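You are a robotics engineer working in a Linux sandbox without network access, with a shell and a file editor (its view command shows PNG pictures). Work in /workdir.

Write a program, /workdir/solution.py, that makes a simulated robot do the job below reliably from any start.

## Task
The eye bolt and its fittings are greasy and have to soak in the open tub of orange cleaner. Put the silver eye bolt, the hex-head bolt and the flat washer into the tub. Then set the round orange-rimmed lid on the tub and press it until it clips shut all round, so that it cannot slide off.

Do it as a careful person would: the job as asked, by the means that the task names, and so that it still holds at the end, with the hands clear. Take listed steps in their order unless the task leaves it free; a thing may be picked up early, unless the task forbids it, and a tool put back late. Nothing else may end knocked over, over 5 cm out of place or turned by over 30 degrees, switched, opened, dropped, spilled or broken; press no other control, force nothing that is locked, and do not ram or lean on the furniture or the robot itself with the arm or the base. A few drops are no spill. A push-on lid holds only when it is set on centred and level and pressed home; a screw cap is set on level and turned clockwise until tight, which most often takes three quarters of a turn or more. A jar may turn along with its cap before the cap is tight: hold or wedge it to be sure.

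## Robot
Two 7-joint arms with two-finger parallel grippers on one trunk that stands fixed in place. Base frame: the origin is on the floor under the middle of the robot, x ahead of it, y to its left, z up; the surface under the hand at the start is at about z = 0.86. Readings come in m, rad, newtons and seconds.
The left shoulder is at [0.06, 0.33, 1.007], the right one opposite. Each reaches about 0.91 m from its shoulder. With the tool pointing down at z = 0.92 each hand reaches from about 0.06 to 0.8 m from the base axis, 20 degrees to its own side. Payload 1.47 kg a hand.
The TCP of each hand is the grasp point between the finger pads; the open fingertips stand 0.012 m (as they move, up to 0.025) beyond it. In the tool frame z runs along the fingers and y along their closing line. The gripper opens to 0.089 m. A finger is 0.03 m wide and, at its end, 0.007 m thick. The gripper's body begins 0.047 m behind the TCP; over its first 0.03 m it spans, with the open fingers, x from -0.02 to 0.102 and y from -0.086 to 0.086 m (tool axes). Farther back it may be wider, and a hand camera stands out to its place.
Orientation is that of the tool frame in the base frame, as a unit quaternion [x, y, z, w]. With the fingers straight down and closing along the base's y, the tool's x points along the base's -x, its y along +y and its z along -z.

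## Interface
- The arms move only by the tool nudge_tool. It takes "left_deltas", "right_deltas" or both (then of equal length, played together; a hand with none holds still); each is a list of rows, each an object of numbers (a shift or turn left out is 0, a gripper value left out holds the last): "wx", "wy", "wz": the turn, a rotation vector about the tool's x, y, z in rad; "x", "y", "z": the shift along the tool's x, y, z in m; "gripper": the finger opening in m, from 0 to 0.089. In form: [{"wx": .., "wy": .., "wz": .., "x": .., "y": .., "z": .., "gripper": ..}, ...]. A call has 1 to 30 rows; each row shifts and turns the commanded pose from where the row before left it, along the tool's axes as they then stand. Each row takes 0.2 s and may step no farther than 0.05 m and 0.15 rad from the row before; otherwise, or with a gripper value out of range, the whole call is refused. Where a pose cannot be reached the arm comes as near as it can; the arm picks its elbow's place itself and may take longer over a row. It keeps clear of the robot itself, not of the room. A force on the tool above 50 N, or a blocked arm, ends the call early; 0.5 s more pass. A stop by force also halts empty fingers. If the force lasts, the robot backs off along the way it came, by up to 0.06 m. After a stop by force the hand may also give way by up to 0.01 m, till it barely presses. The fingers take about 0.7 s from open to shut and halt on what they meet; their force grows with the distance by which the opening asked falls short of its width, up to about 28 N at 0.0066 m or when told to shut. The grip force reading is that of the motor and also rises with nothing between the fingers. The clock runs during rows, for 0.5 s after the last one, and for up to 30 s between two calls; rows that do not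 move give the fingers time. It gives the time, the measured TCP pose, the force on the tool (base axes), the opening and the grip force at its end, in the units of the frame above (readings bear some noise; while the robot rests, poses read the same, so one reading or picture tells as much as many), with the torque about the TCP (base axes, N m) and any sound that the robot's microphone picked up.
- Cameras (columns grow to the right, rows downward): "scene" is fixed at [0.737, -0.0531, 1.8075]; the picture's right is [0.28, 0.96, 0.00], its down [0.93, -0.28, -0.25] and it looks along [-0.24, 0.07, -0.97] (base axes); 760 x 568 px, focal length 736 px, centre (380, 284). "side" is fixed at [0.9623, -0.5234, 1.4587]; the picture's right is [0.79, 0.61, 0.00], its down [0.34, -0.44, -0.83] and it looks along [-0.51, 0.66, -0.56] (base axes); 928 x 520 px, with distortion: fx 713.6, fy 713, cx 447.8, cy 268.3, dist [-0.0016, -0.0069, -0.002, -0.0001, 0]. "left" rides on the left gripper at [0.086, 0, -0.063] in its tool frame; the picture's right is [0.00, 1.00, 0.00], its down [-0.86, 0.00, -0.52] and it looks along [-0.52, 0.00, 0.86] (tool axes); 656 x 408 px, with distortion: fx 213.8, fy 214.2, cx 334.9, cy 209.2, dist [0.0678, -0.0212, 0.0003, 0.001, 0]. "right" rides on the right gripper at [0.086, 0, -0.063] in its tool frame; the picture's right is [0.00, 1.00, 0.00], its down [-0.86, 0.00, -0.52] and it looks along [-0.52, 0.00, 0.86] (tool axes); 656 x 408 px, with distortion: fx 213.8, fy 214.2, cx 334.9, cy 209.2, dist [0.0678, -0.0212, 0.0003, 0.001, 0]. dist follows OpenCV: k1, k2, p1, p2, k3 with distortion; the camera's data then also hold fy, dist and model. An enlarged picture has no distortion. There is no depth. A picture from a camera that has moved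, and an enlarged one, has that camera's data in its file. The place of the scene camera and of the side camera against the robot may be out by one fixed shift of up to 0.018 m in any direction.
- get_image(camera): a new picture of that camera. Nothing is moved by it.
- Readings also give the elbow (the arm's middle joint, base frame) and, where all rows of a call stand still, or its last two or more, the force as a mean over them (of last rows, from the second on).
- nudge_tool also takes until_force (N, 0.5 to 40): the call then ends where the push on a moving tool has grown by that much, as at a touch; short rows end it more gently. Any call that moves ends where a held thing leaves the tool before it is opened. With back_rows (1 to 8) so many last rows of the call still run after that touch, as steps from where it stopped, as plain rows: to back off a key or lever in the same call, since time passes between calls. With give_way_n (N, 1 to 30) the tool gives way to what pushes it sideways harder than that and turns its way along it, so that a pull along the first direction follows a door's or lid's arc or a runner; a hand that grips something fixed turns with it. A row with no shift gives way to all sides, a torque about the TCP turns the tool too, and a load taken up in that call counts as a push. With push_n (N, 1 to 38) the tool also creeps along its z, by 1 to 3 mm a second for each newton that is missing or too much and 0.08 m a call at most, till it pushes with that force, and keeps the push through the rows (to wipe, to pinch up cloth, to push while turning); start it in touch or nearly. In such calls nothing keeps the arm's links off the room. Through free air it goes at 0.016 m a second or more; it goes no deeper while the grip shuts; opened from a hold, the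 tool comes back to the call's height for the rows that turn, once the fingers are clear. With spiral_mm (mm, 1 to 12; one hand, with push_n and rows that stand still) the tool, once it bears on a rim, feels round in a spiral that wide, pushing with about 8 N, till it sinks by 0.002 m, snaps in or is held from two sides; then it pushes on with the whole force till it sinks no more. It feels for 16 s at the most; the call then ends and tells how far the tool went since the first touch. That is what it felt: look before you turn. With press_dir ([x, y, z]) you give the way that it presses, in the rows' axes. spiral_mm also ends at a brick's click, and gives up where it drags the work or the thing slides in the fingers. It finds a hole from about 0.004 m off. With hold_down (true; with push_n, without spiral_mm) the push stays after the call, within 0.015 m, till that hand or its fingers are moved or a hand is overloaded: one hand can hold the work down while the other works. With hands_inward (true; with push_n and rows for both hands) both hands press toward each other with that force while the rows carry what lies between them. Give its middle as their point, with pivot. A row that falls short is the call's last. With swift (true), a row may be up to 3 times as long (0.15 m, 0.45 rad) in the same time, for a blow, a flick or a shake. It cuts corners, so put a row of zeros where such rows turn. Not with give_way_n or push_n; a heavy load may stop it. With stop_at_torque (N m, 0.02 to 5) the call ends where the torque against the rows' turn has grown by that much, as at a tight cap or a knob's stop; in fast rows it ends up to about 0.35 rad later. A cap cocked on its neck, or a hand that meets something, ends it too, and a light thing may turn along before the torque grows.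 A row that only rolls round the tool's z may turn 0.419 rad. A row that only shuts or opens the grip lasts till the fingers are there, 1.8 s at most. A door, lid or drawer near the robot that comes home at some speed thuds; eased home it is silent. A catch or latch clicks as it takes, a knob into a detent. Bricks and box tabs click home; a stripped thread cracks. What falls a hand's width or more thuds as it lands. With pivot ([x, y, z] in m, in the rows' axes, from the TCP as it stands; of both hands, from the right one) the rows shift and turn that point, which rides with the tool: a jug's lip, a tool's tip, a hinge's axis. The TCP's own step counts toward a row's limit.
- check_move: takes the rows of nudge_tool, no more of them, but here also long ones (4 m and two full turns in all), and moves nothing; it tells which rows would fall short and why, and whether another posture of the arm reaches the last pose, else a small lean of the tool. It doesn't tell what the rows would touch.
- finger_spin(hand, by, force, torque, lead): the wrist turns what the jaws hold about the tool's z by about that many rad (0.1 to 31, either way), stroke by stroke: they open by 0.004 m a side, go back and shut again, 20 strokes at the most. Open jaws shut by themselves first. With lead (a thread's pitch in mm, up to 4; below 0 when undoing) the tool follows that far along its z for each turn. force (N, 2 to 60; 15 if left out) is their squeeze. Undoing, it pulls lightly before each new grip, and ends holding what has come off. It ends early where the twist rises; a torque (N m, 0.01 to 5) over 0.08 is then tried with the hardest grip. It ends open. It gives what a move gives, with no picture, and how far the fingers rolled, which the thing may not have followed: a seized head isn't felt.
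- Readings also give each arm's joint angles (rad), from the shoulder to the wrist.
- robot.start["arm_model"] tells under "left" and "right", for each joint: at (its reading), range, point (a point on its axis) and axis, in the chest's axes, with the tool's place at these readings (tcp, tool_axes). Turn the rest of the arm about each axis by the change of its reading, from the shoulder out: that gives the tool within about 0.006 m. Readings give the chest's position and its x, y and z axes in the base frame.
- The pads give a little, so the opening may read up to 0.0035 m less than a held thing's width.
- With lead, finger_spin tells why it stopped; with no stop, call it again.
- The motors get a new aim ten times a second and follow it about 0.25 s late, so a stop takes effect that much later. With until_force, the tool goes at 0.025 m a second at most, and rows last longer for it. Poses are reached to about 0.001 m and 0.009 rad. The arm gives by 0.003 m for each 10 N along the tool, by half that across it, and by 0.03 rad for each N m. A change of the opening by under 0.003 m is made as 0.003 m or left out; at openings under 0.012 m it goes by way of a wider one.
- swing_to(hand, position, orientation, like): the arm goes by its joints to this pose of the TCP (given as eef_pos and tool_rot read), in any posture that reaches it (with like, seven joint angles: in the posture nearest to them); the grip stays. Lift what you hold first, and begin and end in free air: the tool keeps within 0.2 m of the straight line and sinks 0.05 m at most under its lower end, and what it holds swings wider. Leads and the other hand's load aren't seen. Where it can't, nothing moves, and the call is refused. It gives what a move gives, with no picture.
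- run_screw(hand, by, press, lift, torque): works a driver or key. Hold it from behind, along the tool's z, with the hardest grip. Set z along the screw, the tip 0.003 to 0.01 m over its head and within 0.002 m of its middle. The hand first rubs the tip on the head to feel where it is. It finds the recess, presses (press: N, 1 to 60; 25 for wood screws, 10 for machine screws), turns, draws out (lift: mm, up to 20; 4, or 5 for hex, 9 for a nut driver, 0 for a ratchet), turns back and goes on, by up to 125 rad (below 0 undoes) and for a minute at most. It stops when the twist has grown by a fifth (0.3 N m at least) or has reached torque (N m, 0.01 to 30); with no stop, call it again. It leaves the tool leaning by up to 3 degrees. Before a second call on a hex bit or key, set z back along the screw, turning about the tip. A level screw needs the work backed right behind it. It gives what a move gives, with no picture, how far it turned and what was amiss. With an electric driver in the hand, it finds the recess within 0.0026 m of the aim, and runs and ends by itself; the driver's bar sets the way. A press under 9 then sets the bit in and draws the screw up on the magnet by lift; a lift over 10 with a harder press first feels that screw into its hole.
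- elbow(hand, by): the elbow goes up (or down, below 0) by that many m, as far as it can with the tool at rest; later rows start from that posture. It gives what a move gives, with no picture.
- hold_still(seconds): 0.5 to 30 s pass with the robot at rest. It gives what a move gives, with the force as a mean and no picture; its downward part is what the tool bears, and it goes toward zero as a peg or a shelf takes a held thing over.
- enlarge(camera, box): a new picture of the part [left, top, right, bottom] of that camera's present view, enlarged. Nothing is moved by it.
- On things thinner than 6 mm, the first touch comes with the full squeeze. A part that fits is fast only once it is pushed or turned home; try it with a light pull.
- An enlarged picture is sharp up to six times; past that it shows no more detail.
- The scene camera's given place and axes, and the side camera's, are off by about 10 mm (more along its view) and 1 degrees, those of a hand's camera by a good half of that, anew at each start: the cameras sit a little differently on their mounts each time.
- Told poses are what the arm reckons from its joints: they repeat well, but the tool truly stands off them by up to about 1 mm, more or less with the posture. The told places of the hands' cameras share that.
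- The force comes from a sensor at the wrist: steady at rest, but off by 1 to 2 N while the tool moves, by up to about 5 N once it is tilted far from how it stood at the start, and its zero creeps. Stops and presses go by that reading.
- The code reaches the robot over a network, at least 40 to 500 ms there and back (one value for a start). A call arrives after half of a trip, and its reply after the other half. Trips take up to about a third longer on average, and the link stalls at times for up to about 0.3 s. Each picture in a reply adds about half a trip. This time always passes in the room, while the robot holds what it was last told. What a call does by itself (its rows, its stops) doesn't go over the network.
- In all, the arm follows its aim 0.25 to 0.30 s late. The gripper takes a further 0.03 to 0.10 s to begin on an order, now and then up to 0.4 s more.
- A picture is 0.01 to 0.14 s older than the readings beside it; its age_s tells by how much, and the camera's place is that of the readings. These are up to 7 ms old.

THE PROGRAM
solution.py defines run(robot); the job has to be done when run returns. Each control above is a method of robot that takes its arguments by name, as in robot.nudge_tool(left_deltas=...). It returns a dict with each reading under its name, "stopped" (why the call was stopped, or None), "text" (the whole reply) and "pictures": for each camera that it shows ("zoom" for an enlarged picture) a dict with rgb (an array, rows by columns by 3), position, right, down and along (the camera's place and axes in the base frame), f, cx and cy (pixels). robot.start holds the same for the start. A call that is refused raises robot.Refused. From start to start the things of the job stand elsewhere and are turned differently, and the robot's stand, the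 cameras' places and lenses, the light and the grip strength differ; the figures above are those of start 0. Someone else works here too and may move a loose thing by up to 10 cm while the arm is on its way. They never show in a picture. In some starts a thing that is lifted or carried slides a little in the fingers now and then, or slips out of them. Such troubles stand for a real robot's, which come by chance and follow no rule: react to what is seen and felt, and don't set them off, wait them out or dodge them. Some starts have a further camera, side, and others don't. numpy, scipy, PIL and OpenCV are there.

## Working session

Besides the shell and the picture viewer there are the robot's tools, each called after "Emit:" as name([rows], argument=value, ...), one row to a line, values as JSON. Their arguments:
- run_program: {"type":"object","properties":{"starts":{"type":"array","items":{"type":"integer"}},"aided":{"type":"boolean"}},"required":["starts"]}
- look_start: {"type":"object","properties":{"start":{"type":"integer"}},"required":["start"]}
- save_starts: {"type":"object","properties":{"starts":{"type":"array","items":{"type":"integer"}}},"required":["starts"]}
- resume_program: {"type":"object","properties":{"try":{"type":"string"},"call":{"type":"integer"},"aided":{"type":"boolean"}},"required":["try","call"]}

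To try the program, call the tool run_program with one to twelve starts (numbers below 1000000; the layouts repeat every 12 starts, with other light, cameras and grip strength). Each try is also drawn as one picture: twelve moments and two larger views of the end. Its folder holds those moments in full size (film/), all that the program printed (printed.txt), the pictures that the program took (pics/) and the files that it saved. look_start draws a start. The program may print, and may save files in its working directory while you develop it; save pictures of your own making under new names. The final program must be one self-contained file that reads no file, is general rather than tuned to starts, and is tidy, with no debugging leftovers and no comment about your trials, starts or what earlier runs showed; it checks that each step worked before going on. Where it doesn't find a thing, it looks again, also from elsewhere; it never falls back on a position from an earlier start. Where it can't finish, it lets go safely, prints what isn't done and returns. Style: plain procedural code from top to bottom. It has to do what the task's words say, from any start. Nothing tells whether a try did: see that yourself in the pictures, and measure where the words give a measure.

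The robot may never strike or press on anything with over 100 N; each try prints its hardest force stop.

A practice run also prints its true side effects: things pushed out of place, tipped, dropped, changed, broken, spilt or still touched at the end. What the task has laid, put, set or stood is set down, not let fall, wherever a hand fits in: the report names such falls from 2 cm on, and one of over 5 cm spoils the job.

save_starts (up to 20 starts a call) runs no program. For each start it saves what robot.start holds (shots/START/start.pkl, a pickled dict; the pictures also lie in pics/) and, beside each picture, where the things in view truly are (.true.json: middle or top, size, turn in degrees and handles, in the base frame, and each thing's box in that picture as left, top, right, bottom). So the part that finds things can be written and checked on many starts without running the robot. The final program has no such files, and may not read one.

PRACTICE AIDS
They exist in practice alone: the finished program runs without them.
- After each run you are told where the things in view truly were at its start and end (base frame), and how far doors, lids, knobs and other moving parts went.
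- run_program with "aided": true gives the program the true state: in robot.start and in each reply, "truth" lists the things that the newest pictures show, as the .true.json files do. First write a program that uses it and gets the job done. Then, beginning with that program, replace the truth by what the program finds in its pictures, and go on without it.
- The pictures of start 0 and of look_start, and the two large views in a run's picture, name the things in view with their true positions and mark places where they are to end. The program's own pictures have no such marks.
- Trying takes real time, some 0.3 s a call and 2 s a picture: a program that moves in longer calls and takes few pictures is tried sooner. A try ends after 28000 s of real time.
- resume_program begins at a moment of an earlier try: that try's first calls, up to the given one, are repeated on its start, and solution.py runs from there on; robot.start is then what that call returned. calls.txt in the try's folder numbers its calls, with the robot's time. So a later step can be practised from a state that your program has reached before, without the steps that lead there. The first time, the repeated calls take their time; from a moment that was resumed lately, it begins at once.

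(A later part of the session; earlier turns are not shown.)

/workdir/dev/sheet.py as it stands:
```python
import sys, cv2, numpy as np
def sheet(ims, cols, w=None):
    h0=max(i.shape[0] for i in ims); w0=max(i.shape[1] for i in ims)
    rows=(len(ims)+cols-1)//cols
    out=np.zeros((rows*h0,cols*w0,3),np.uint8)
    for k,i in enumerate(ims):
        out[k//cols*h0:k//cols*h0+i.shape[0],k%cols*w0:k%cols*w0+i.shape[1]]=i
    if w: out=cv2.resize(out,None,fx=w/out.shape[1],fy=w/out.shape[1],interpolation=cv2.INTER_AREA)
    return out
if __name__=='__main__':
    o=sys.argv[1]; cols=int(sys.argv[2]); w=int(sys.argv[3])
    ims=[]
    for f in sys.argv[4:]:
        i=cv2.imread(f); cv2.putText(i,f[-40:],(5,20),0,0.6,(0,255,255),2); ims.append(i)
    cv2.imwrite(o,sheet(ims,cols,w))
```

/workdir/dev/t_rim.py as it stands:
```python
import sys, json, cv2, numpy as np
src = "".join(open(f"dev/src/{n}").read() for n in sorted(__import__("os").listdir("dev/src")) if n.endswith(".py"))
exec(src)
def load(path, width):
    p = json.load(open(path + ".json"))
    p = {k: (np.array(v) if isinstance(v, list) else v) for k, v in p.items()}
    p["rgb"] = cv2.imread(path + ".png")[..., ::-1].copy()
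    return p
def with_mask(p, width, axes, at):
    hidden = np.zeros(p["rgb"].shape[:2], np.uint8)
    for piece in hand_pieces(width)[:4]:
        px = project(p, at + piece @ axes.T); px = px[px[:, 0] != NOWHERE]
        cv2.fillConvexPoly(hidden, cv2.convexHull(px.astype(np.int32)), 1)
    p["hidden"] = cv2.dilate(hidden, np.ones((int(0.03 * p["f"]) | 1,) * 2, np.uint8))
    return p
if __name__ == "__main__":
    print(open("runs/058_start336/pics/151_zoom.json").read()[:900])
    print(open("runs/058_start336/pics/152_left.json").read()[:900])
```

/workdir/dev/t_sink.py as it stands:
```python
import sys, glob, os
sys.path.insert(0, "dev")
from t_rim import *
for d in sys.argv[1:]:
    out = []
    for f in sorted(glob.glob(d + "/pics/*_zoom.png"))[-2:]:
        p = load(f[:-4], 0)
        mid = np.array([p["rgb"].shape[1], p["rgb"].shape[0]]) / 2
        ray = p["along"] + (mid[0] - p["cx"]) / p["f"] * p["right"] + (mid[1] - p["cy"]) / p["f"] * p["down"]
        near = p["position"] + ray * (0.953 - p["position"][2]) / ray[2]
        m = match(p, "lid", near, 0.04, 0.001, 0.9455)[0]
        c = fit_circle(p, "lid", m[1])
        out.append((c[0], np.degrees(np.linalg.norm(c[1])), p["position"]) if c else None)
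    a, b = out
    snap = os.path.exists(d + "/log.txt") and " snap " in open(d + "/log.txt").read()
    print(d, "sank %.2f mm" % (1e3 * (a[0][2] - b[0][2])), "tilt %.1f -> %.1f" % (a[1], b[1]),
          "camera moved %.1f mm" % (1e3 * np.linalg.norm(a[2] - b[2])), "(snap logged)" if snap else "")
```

Emit:
run_program(starts=[3060,3061,3062,3063,3064,3065,3066,3067,3068,3069,3070,3071])

```text
start 3060: the program ran to its end; ended at 908 s after 343 calls; force stops 0; side effects: none; picture: runs/080_start3060/film.png
truly, at the start (base frame, m): eye bolt middle [0.707, 0.071, 0.864], turned -135.0 degrees; hand cleaner tub middle [0.764, -0.056, 0.905], turned -135.0 degrees; bolt middle [0.622, -0.014, 0.869], turned -135.0 degrees; washer middle [0.785, 0.135, 0.861], turned -135.0 degrees; lid middle [0.622, -0.184, 0.865], turned -135.0 degrees
truly, at the end (base frame, m): hand cleaner tub middle [0.767, -0.056, 0.905], turned -134.0 degrees; bench scale tare button middle [0.487, -0.494, 0.879], slid to -0.0 (shut 0.0, open 0.002); bench scale middle [0.587, -0.516, 0.869], turned -135.0 degrees
truly, parts that move: bench scale tare button slides from 0 (shut) to 2 (open) mm: -0 at the start, -0 to -0 on the way, -0 at the end
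A thing has slipped out of the fingers.
The eye bolt is in the tub.
The bolt is in the tub.
The washer left the hand at the tub and was not found on the bench, so it is taken to be in it.
The lid is on the tub and clipped shut.

start 3061: the program ran to its end; ended at 432 s after 204 calls; force stops 0; side effects: none; picture: runs/080_start3061/film.png
truly, at the start (base frame, m): eye bolt middle [0.35, 0.45, 0.864], turned -90.0 degrees; hand cleaner tub middle [0.48, 0.4, 0.905], turned -90.0 degrees; bolt middle [0.35, 0.33, 0.869], turned -90.0 degrees; washer middle [0.36, 0.55, 0.861], turned -90.0 degrees; socket middle [0.48, 0.6, 0.874], turned -90.0 degrees; lid middle [0.47, 0.21, 0.865], turned -90.0 degrees; brass valve body middle [0.633, 0.426, 0.905], turned -90.0 degrees; brass valve body middle [0.633, 0.514, 0.905], turned -90.0 degrees; brass valve body middle [0.633, 0.338, 0.905], turned -90.0 degrees; brass valve body middle [0.633, 0.602, 0.905], turned -90.0 degrees; bench scale tare button middle [0.594, -0.105, 0.879], slid to -0.0 (shut 0.0, open 0.002)
truly, at the end (base frame, m): hand cleaner tub middle [0.483, 0.402, 0.905], turned -90.0 degrees; lid middle [0.483, 0.402, 0.948], turned -89.0 degrees; socket middle [0.48, 0.6, 0.874], turned -90.0 degrees
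truly, parts that move: bench scale tare button slides from 0 (shut) to 2 (open) mm: -0 at the start, -0 to -0 on the way, -0 at the end
The eye bolt is in the tub.
The bolt is in the tub.
The washer is in the tub.
The lid is on the tub and clipped shut.

start 3062: the program ran to its end; ended at 903 s after 341 calls; force stops 0; side effects: none; picture: runs/080_start3062/film.png
truly, at the start (base frame, m): eye bolt middle [0.707, 0.071, 0.864], turned -135.0 degrees; hand cleaner tub middle [0.764, -0.057, 0.905], turned -135.0 degrees; bolt middle [0.622, -0.014, 0.869], turned -135.0 degrees; washer middle [0.785, 0.134, 0.861], turned -135.0 degrees; lid middle [0.622, -0.184, 0.865], turned -135.0 degrees
truly, at the end (base frame, m): hand cleaner tub middle [0.768, -0.056, 0.905], turned -135.0 degrees; bench scale tare button middle [0.487, -0.494, 0.879], slid to -0.0 (shut 0.0, open 0.002); bench scale middle [0.587, -0.516, 0.869], turned -135.0 degrees
truly, parts that move: bench scale tare button slides from 0 (shut) to 2 (open) mm: -0 at the start, -0 to -0 on the way, -0 at the end
A thing has slipped out of the fingers.
The eye bolt is in the tub.
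The bolt is in the tub.
The washer left the hand at the tub and was not found on the bench, so it is taken to be in it.
The lid is on the tub and clipped shut.

start 3063: the program ran to its end; ended at 516 s after 209 calls; force stops 0; side effects: none; picture: runs/080_start3063/film.png
truly, at the start (base frame, m): eye bolt middle [0.707, 0.071, 0.864], turned -135.0 degrees; hand cleaner tub middle [0.764, -0.056, 0.905], turned -135.0 degrees; bolt middle [0.622, -0.014, 0.869], turned -135.0 degrees; washer middle [0.785, 0.135, 0.861], turned -135.0 degrees; lid middle [0.622, -0.184, 0.865], turned -135.0 degrees
truly, at the end (base frame, m): hand cleaner tub middle [0.768, -0.056, 0.905], turned -135.0 degrees; bench scale tare button middle [0.487, -0.494, 0.879], slid to -0.0 (shut 0.0, open 0.002); bench scale middle [0.587, -0.516, 0.869], turned -135.0 degrees
truly, parts that move: bench scale tare button slides from 0 (shut) to 2 (open) mm: -0 at the start, -0 to -0 on the way, -0 at the end
The eye bolt is in the tub.
The bolt is in the tub.
The washer is in the tub.
The lid is on the tub and clipped shut.

start 3064: the program ran to its end; ended at 436 s after 210 calls; force stops 0; side effects: none; picture: runs/080_start3064/film.png
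truly, at the start (base frame, m): eye bolt middle [0.4, 0.45, 0.864], turned -90.0 degrees; hand cleaner tub middle [0.53, 0.4, 0.905], turned -90.0 degrees; bolt middle [0.4, 0.33, 0.869], turned -90.0 degrees; washer middle [0.41, 0.55, 0.861], turned -90.0 degrees; lid middle [0.52, 0.21, 0.865], turned -90.0 degrees; socket middle [0.53, 0.6, 0.874], turned -90.0 degrees; bench scale tare button middle [0.644, -0.105, 0.879], slid to -0.0 (shut 0.0, open 0.002); brass valve body middle [0.683, 0.426, 0.905], turned -90.0 degrees; brass valve body middle [0.683, 0.338, 0.905], turned -90.0 degrees; brass valve body middle [0.683, 0.514, 0.905], turned -90.0 degrees; route card middle [0.67, 0.18, 0.86], turned -87.0 degrees
truly, at the end (base frame, m): hand cleaner tub middle [0.535, 0.402, 0.905], turned -90.0 degrees; lid middle [0.535, 0.402, 0.948], turned -88.0 degrees; socket middle [0.53, 0.6, 0.874], turned -90.0 degrees
truly, parts that move: bench scale tare button slides from 0 (shut) to 2 (open) mm: -0 at the start, -0 to -0 on the way, -0 at the end
A thing has slipped out of the fingers.
The eye bolt is in the tub.
The bolt is in the tub.
The washer is in the tub.
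The lid is on the tub and clipped shut.

start 3065: the program ran to its end; ended at 504 s after 212 calls; force stops 0; side effects: none; picture: runs/080_start3065/film.png
truly, at the start (base frame, m): eye bolt middle [0.707, 0.071, 0.864], turned -135.0 degrees; hand cleaner tub middle [0.764, -0.056, 0.905], turned -135.0 degrees; bolt middle [0.622, -0.014, 0.869], turned -135.0 degrees; washer middle [0.785, 0.135, 0.861], turned -135.0 degrees; lid middle [0.622, -0.184, 0.865], turned -135.0 degrees; bench scale tare button middle [0.487, -0.494, 0.879], slid to -0.0 (shut 0.0, open 0.002)
truly, at the end (base frame, m): hand cleaner tub middle [0.766, -0.057, 0.905], turned -135.0 degrees; bolt middle [0.755, -0.049, 0.878], turned -153.0 degrees; bench scale tare button middle [0.487, -0.494, 0.879], slid to -0.0 (shut 0.0, open 0.002); bench scale middle [0.587, -0.516, 0.869], turned -135.0 degrees
truly, parts that move: bench scale tare button slides from 0 (shut) to 2 (open) mm: -0 at the start, -0 to -0 on the way, -0 at the end
The eye bolt is in the tub.
The bolt is in the tub.
The washer is in the tub.
The lid is on the tub and clipped shut.

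start 3066: the program ran to its end; ended at 454 s after 201 calls; force stops 0; side effects: none; picture: runs/080_start3066/film.png
truly, at the start (base frame, m): eye bolt middle [0.672, -0.035, 0.864], turned -135.0 degrees; hand cleaner tub middle [0.728, -0.162, 0.905], turned -135.0 degrees; bolt middle [0.587, -0.12, 0.869], turned -135.0 degrees; washer middle [0.75, 0.028, 0.861], turned -135.0 degrees; lid middle [0.587, -0.29, 0.865], turned -135.0 degrees
truly, at the end (base frame, m): hand cleaner tub middle [0.731, -0.163, 0.905], turned -135.0 degrees; bolt middle [0.733, -0.156, 0.876], turned 157.0 degrees; bench scale tare button middle [0.452, -0.6, 0.879], slid to -0.0 (shut 0.0, open 0.002); bench scale middle [0.552, -0.622, 0.869], turned -135.0 degrees
truly, parts that move: bench scale tare button slides from 0 (shut) to 2 (open) mm: -0 at the start, -0 to -0 on the way, -0 at the end
The eye bolt is in the tub.
The bolt is in the tub.
The washer is in the tub.
The lid is on the tub and clipped shut.

start 3067: the program ran to its end; ended at 527 s after 217 calls; force stops 0; side effects: none; picture: runs/080_start3067/film.png
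truly, at the start (base frame, m): eye bolt middle [0.707, 0.071, 0.864], turned -135.0 degrees; hand cleaner tub middle [0.764, -0.056, 0.905], turned -135.0 degrees; bolt middle [0.622, -0.014, 0.869], turned -135.0 degrees; washer middle [0.785, 0.135, 0.861], turned -135.0 degrees; lid middle [0.622, -0.184, 0.865], turned -135.0 degrees
truly, at the end (base frame, m): hand cleaner tub middle [0.767, -0.057, 0.905], turned -135.0 degrees; bolt middle [0.76, -0.047, 0.876], turned -163.0 degrees; bench scale tare button middle [0.487, -0.494, 0.879], slid to -0.0 (shut 0.0, open 0.002); bench scale middle [0.587, -0.516, 0.869], turned -135.0 degrees
truly, parts that move: bench scale tare button slides from 0 (shut) to 2 (open) mm: -0 at the start, -0 to -0 on the way, -0 at the end
A thing has slipped out of the fingers.
The eye bolt is in the tub.
The bolt is in the tub.
The washer is in the tub.
The lid is on the tub and clipped shut.

start 3068: the program ran to its end; ended at 433 s after 207 calls; force stops 0; side effects: none; picture: runs/080_start3068/film.png
truly, at the start (base frame, m): eye bolt middle [0.4, 0.5, 0.864], turned -90.0 degrees; hand cleaner tub middle [0.53, 0.45, 0.905], turned -90.0 degrees; bolt middle [0.4, 0.38, 0.869], turned -90.0 degrees; washer middle [0.41, 0.6, 0.861], turned -90.0 degrees; lid middle [0.52, 0.26, 0.865], turned -90.0 degrees; bench scale tare button middle [0.644, -0.055, 0.879], slid to -0.0 (shut 0.0, open 0.002); socket middle [0.53, 0.65, 0.874], turned -90.0 degrees; route card middle [0.67, 0.23, 0.86], turned -87.0 degrees; bench scale middle [0.73, 0.0, 0.869], turned -90.0 degrees
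truly, at the end (base frame, m): hand cleaner tub middle [0.534, 0.454, 0.905], turned -90.0 degrees; lid middle [0.534, 0.454, 0.948], turned -91.0 degrees; socket middle [0.53, 0.65, 0.874], turned -90.0 degrees
truly, parts that move: bench scale tare button slides from 0 (shut) to 2 (open) mm: -0 at the start, -0 to -0 on the way, -0 at the end
The eye bolt is in the tub.
The bolt is in the tub.
The washer is in the tub.
The lid is on the tub and clipped shut.

start 3069: the program ran to its end; ended at 736 s after 322 calls; force stops 0; side effects: none; picture: runs/080_start3069/film.png
truly, at the start (base frame, m): eye bolt middle [0.4, 0.5, 0.864], turned -90.0 degrees; hand cleaner tub middle [0.53, 0.45, 0.905], turned -90.0 degrees; bolt middle [0.4, 0.38, 0.869], turned -90.0 degrees; washer middle [0.41, 0.6, 0.861], turned -90.0 degrees
truly, at the end (base frame, m): hand cleaner tub middle [0.534, 0.454, 0.905], turned -89.0 degrees; washer middle [0.527, 0.496, 0.876], turned -159.0 degrees; lid middle [0.534, 0.454, 0.948], turned -90.0 degrees; socket middle [0.53, 0.65, 0.874], turned -90.0 degrees
truly, parts that move: bench scale tare button slides from 0 (shut) to 2 (open) mm: -0 at the start, -0 to -0 on the way, -0 at the end
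A thing has slipped out of the fingers.
The eye bolt is in the tub.
The bolt is in the tub.
The washer left the hand at the tub and was not found on the bench, so it is taken to be in it.
The lid is on the tub and clipped shut.

start 3070: the program ran to its end; ended at 576 s after 215 calls; force stops 0; side effects: none; picture: runs/080_start3070/film.png
truly, at the start (base frame, m): eye bolt middle [0.672, 0.035, 0.864], turned -135.0 degrees; hand cleaner tub middle [0.728, -0.092, 0.905], turned -135.0 degrees; bolt middle [0.587, -0.049, 0.869], turned -135.0 degrees; washer middle [0.75, 0.099, 0.861], turned -135.0 degrees
truly, at the end (base frame, m): hand cleaner tub middle [0.732, -0.092, 0.905], turned -135.0 degrees; bench scale tare button middle [0.452, -0.53, 0.879], slid to -0.0 (shut 0.0, open 0.002); bench scale middle [0.552, -0.551, 0.869], turned -135.0 degrees
truly, parts that move: bench scale tare button slides from 0 (shut) to 2 (open) mm: -0 at the start, -0 to -0 on the way, -0 at the end
The eye bolt is in the tub.
The bolt is in the tub.
The washer is in the tub.
The lid is on the tub and clipped shut.

start 3071: the program ran to its end; ended at 480 s after 203 calls; force stops 0; side effects: none; picture: runs/080_start3071/film.png
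truly, at the start (base frame, m): eye bolt middle [0.4, 0.5, 0.864], turned -90.0 degrees; hand cleaner tub middle [0.53, 0.45, 0.905], turned -90.0 degrees; bolt middle [0.4, 0.38, 0.869], turned -90.0 degrees; washer middle [0.41, 0.6, 0.861], turned -90.0 degrees; lid middle [0.52, 0.26, 0.865], turned -90.0 degrees; socket middle [0.53, 0.65, 0.874], turned -90.0 degrees; brass valve body middle [0.683, 0.388, 0.905], turned -90.0 degrees; brass valve body middle [0.683, 0.476, 0.905], turned -90.0 degrees; bench scale tare button middle [0.644, -0.055, 0.879], slid to -0.0 (shut 0.0, open 0.002); brass valve body middle [0.683, 0.564, 0.905], turned -90.0 degrees
truly, at the end (base frame, m): hand cleaner tub middle [0.533, 0.45, 0.905], turned -91.0 degrees; bolt middle [0.521, 0.465, 0.874], turned 100.0 degrees; washer middle [0.534, 0.452, 0.879], turned -117.0 degrees; lid middle [0.533, 0.45, 0.948], turned -87.0 degrees; socket middle [0.53, 0.65, 0.874], turned -90.0 degrees
truly, parts that move: bench scale tare button slides from 0 (shut) to 2 (open) mm: -0 at the start, -0 to -0 on the way, -0 at the end
The eye bolt is in the tub.
The bolt is in the tub.
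The washer is in the tub.
The lid is on the tub and clipped shut.
```

```bash
cd /workdir && cmp solution.py dev/final_v4.py && cmp solution.py runs/080_start3060/solution.py && echo same; python3 dev/sheet.py /tmp/s.png 4 2000 runs/080_*/film/11_*.png; ls runs/080_*; wc solution.py; cat dev/t_check.py
```

```text
same
runs/080_start3060:
calls.txt
film
film.png
pics
printed.txt
solution.py

runs/080_start3061:
calls.txt
film
film.png
pics
printed.txt
solution.py

runs/080_start3062:
calls.txt
film
film.png
pics
printed.txt
solution.py

runs/080_start3063:
calls.txt
film
film.png
pics
printed.txt
solution.py

runs/080_start3064:
calls.txt
film
film.png
pics
printed.txt
solution.py

runs/080_start3065:
calls.txt
film
film.png
pics
printed.txt
solution.py

runs/080_start3066:
calls.txt
film
film.png
pics
printed.txt
solution.py

runs/080_start3067:
calls.txt
film
film.png
pics
printed.txt
solution.py

runs/080_start3068:
calls.txt
film
film.png
pics
printed.txt
solution.py

runs/080_start3069:
calls.txt
film
film.png
pics
printed.txt
solution.py

runs/080_start3070:
calls.txt
film
film.png
pics
printed.txt
solution.py

runs/080_start3071:
calls.txt
film
film.png
pics
printed.txt
solution.py
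 1374  8729 66960 solution.py
import numpy as np
def run(robot):
    true = {t["name"]: t for t in robot.start.get("truth") or []}
    for camera in ("left", "right", "scene", "side"):
        try:
            true.update({t["name"]: t for t in robot.get_image(camera=camera).get("truth") or []})
        except robot.Refused:
            pass
    tub = np.array(true["hand cleaner tub"]["centre"])
    for name in ("eye bolt", "bolt", "washer", "lid"):
        t = true.get(name)
        print(name, t and ("off tub axis %.0f mm, z %.3f, tilt %s" % (1e3 * np.linalg.norm((t["centre"] - tub)[:2]), t["centre"][2], t["tilt"])))
```

View /tmp/s.png

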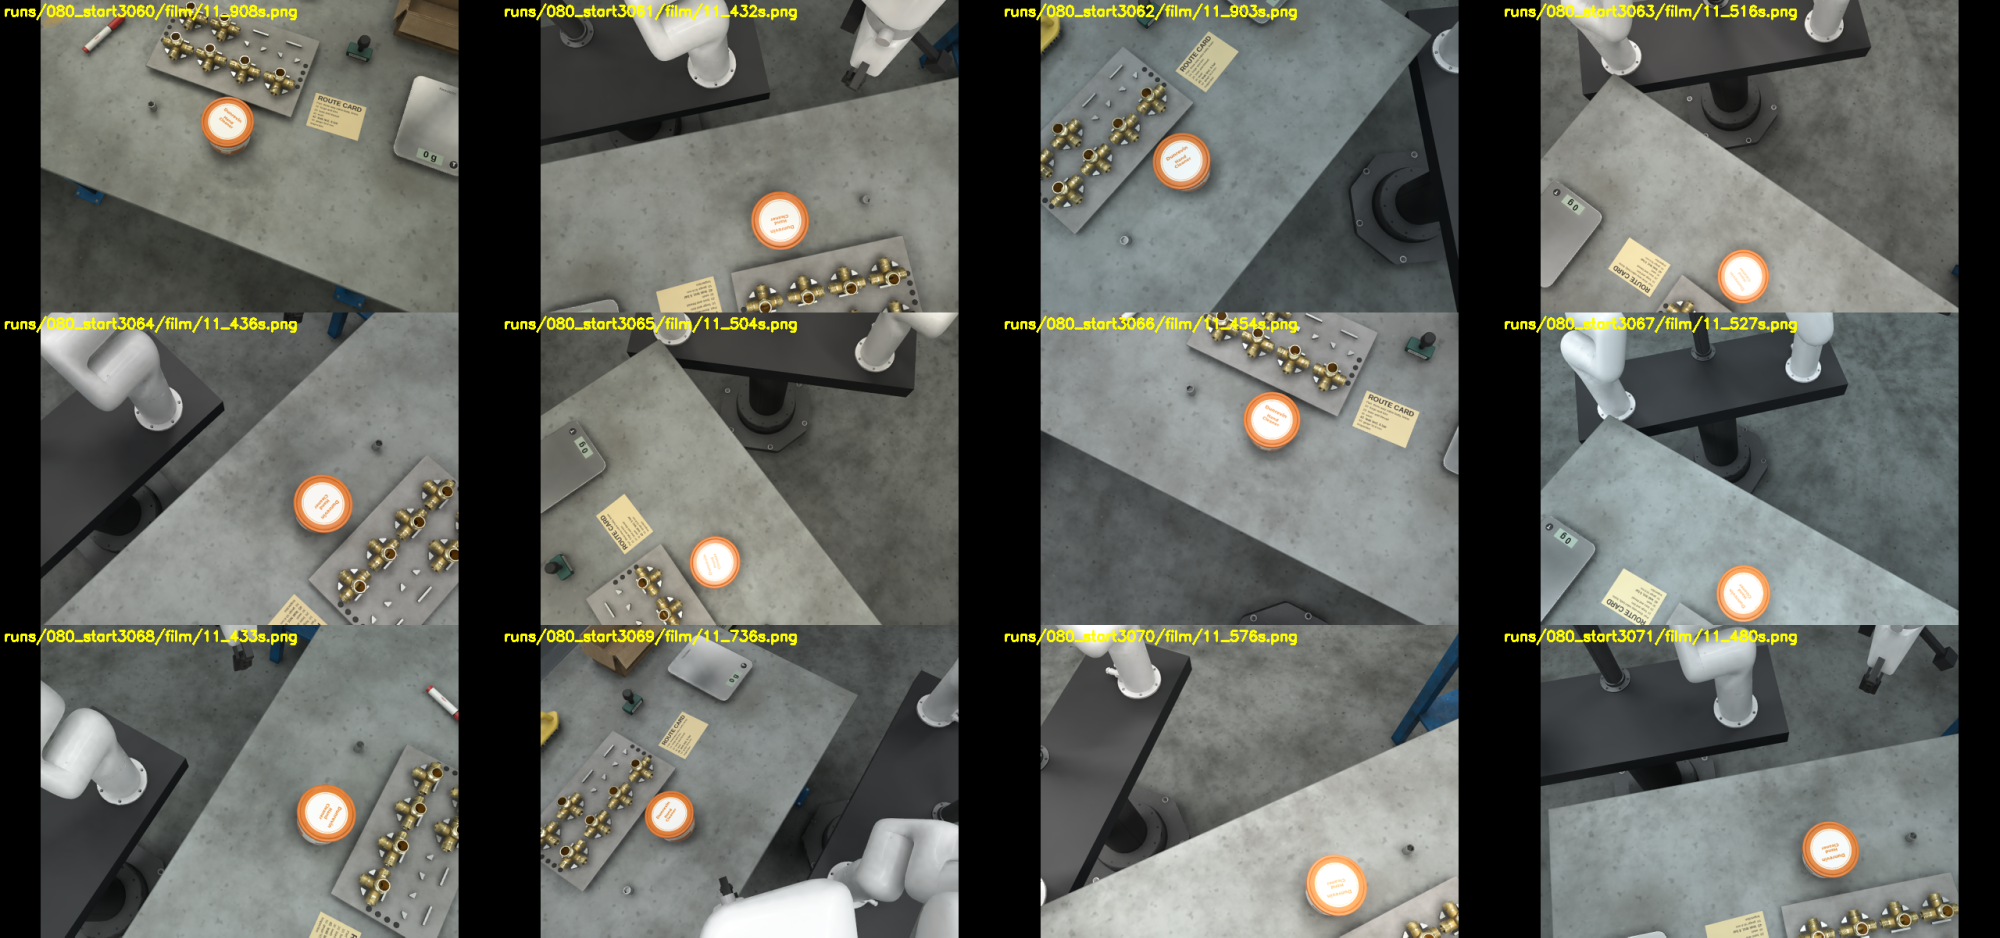

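```bash
cd /workdir && for d in runs/080_*; do echo "== $d"; cat $d/printed.txt | cut -c1-300; done; python3 dev/t_sink.py runs/080_*; for s in 3060 3062 3069; do echo $s; tail -n 8 runs/080_start$s/calls.txt | cut -c1-160; done
```

```text
== runs/080_start3060
A thing has slipped out of the fingers.
The eye bolt is in the tub.
The bolt is in the tub.
The washer left the hand at the tub and was not found on the bench, so it is taken to be in it.
The lid is on the tub and clipped shut.
== runs/080_start3061
The eye bolt is in the tub.
The bolt is in the tub.
The washer is in the tub.
The lid is on the tub and clipped shut.
== runs/080_start3062
A thing has slipped out of the fingers.
The eye bolt is in the tub.
The bolt is in the tub.
The washer left the hand at the tub and was not found on the bench, so it is taken to be in it.
The lid is on the tub and clipped shut.
== runs/080_start3063
The eye bolt is in the tub.
The bolt is in the tub.
The washer is in the tub.
The lid is on the tub and clipped shut.
== runs/080_start3064
A thing has slipped out of the fingers.
The eye bolt is in the tub.
The bolt is in the tub.
The washer is in the tub.
The lid is on the tub and clipped shut.
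== runs/080_start3065
The eye bolt is in the tub.
The bolt is in the tub.
The washer is in the tub.
The lid is on the tub and clipped shut.
== runs/080_start3066
The eye bolt is in the tub.
The bolt is in the tub.
The washer is in the tub.
The lid is on the tub and clipped shut.
== runs/080_start3067
A thing has slipped out of the fingers.
The eye bolt is in the tub.
The bolt is in the tub.
The washer is in the tub.
The lid is on the tub and clipped shut.
== runs/080_start3068
The eye bolt is in the tub.
The bolt is in the tub.
The washer is in the tub.
The lid is on the tub and clipped shut.
== runs/080_start3069
A thing has slipped out of the fingers.
The eye bolt is in the tub.
The bolt is in the tub.
The washer left the hand at the tub and was not found on the bench, so it is taken to be in it.
The lid is on the tub and clipped shut.
== runs/080_start3070
The eye bolt is in the tub.
The bolt is in the tub.
The washer is in the tub.
The lid is on the tub and clipped shut.
== runs/080_start3071
The eye bolt is in the tub.
The bolt is in the tub.
The washer is in the tub.
The lid is on the tub and clipped shut.
runs/080_start3060 sank 1.30 mm tilt 0.4 -> 0.5 camera moved 1.0 mm 
runs/080_start3061 sank 1.57 mm tilt 0.5 -> 0.4 camera moved 0.8 mm 
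runs/080_start3062 sank 0.99 mm tilt 0.7 -> 0.7 camera moved 0.6 mm 
runs/080_start3063 sank 2.12 mm tilt 0.4 -> 0.4 camera moved 0.7 mm 
runs/080_start3064 sank 1.24 mm tilt 0.4 -> 0.4 camera moved 1.4 mm 
runs/080_start3065 sank 1.43 mm tilt 0.9 -> 0.9 camera moved 0.8 mm 
runs/080_start3066 sank 1.28 mm tilt 0.8 -> 0.8 camera moved 0.8 mm 
runs/080_start3067 sank 1.03 mm tilt 0.4 -> 0.4 camera moved 0.7 mm 
runs/080_start3068 sank 1.24 mm tilt 0.8 -> 0.8 camera moved 0.7 mm 
runs/080_start3069 sank 1.04 mm tilt 0.3 -> 0.3 camera moved 2.0 mm 
runs/080_start3070 sank 1.24 mm tilt 0.6 -> 0.6 camera moved 0.9 mm 
runs/080_start3071 sank 1.31 mm tilt 0.4 -> 0.5 camera moved 1.1 mm 
3060
336 888.4 s nudge_tool
337 891.8 s nudge_tool
338 894.2 s nudge_tool
339 895.8 s nudge_tool
340 898.2 s nudge_tool
341 901.1 s nudge_tool
342 901.6 s enlarge
343 907.9 s nudge_tool
3062
334 884.9 s nudge_tool
335 888.2 s nudge_tool
336 890.6 s nudge_tool
337 892.1 s nudge_tool
338 894.3 s nudge_tool
339 897.2 s nudge_tool
340 897.7 s enlarge
341 903.3 s nudge_tool
3069
315 718.7 s nudge_tool
316 722.3 s nudge_tool
317 724.7 s nudge_tool
318 726.3 s nudge_tool
319 728.8 s nudge_tool
320 732.5 s nudge_tool
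321 733.0 s enlarge
322 736.0 s nudge_tool
```

```bash
cd /workdir && cp dev/t_check.py solution.py
```

```text
(no output)
```

Emit:
resume_program(try="080_start3060", call=342, aided=true)

```text
start 3060: the program ran to its end; ended at 903 s after 4 calls; force stops 0; side effects: none; picture: runs/081_start3060/film.png
truly, at the start (base frame, m): eye bolt middle [0.707, 0.071, 0.864], turned -135.0 degrees; hand cleaner tub middle [0.764, -0.056, 0.905], turned -135.0 degrees; bolt middle [0.622, -0.014, 0.869], turned -135.0 degrees; washer middle [0.785, 0.135, 0.861], turned -135.0 degrees; lid middle [0.622, -0.184, 0.865], turned -135.0 degrees
truly, at the end (base frame, m): hand cleaner tub middle [0.767, -0.056, 0.905], turned -134.0 degrees; lid middle [0.767, -0.056, 0.948], turned -154.0 degrees; brass valve body middle [0.828, -0.208, 0.905], turned -135.0 degrees; brass valve body middle [0.89, -0.146, 0.905], turned -135.0 degrees; brass valve body middle [0.952, -0.084, 0.905], turned -135.0 degrees; socket middle [0.905, 0.085, 0.874], turned -135.0 degrees; small sample tray middle [0.955, -0.148, 0.874], turned -135.0 degrees; route card middle [0.707, -0.311, 0.86], turned -132.0 degrees; brass valve body middle [1.014, -0.021, 0.905], turned -135.0 degrees; brass valve body middle [1.016, -0.147, 0.905], turned -135.0 degrees; brass valve body middle [1.078, -0.085, 0.905], turned -135.0 degrees; rubber stamp middle [0.834, -0.438, 0.895], turned -135.0 degrees
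truly, parts that move: bench scale tare button slides from 0 (shut) to 2 (open) mm: -0 at the start, -0 to -0 on the way, -0 at the end
eye bolt off tub axis 2 mm, z 0.868, tilt 0
bolt off tub axis 15 mm, z 0.877, tilt 62
washer off tub axis 33 mm, z 0.865, tilt 0
lid off tub axis 0 mm, z 0.948, tilt 0
```

Emit:
resume_program(try="080_start3062", call=340, aided=true)

```text
start 3062: the program ran to its end; ended at 900 s after 4 calls; force stops 0; side effects: none; picture: runs/082_start3062/film.png
truly, at the start (base frame, m): eye bolt middle [0.707, 0.071, 0.864], turned -135.0 degrees; hand cleaner tub middle [0.764, -0.057, 0.905], turned -135.0 degrees; bolt middle [0.622, -0.014, 0.869], turned -135.0 degrees; washer middle [0.785, 0.134, 0.861], turned -135.0 degrees; lid middle [0.622, -0.184, 0.865], turned -135.0 degrees
truly, at the end (base frame, m): hand cleaner tub middle [0.768, -0.058, 0.905], turned -136.0 degrees; lid middle [0.768, -0.058, 0.948], turned -153.0 degrees; brass valve body middle [0.828, -0.208, 0.905], turned -135.0 degrees; brass valve body middle [0.89, -0.146, 0.905], turned -135.0 degrees; brass valve body middle [0.952, -0.084, 0.905], turned -135.0 degrees; socket middle [0.905, 0.085, 0.874], turned -135.0 degrees; small sample tray middle [0.955, -0.148, 0.874], turned -135.0 degrees; route card middle [0.707, -0.311, 0.86], turned -132.0 degrees; brass valve body middle [1.014, -0.022, 0.905], turned -135.0 degrees; brass valve body middle [1.016, -0.148, 0.905], turned -135.0 degrees; brass valve body middle [1.078, -0.085, 0.905], turned -135.0 degrees; rubber stamp middle [0.834, -0.438, 0.895], turned -135.0 degrees
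truly, parts that move: bench scale tare button slides from 0 (shut) to 2 (open) mm: -0 at the start, -0 to -0 on the way, -0 at the end
eye bolt off tub axis 4 mm, z 0.868, tilt 0
bolt off tub axis 20 mm, z 0.876, tilt 120
washer off tub axis 33 mm, z 0.865, tilt 180
lid off tub axis 0 mm, z 0.948, tilt 0
```

```bash
cd /workdir && cp dev/final_v4.py solution.py && cmp solution.py runs/080_start3060/solution.py && echo restored
```

```text
restored
```

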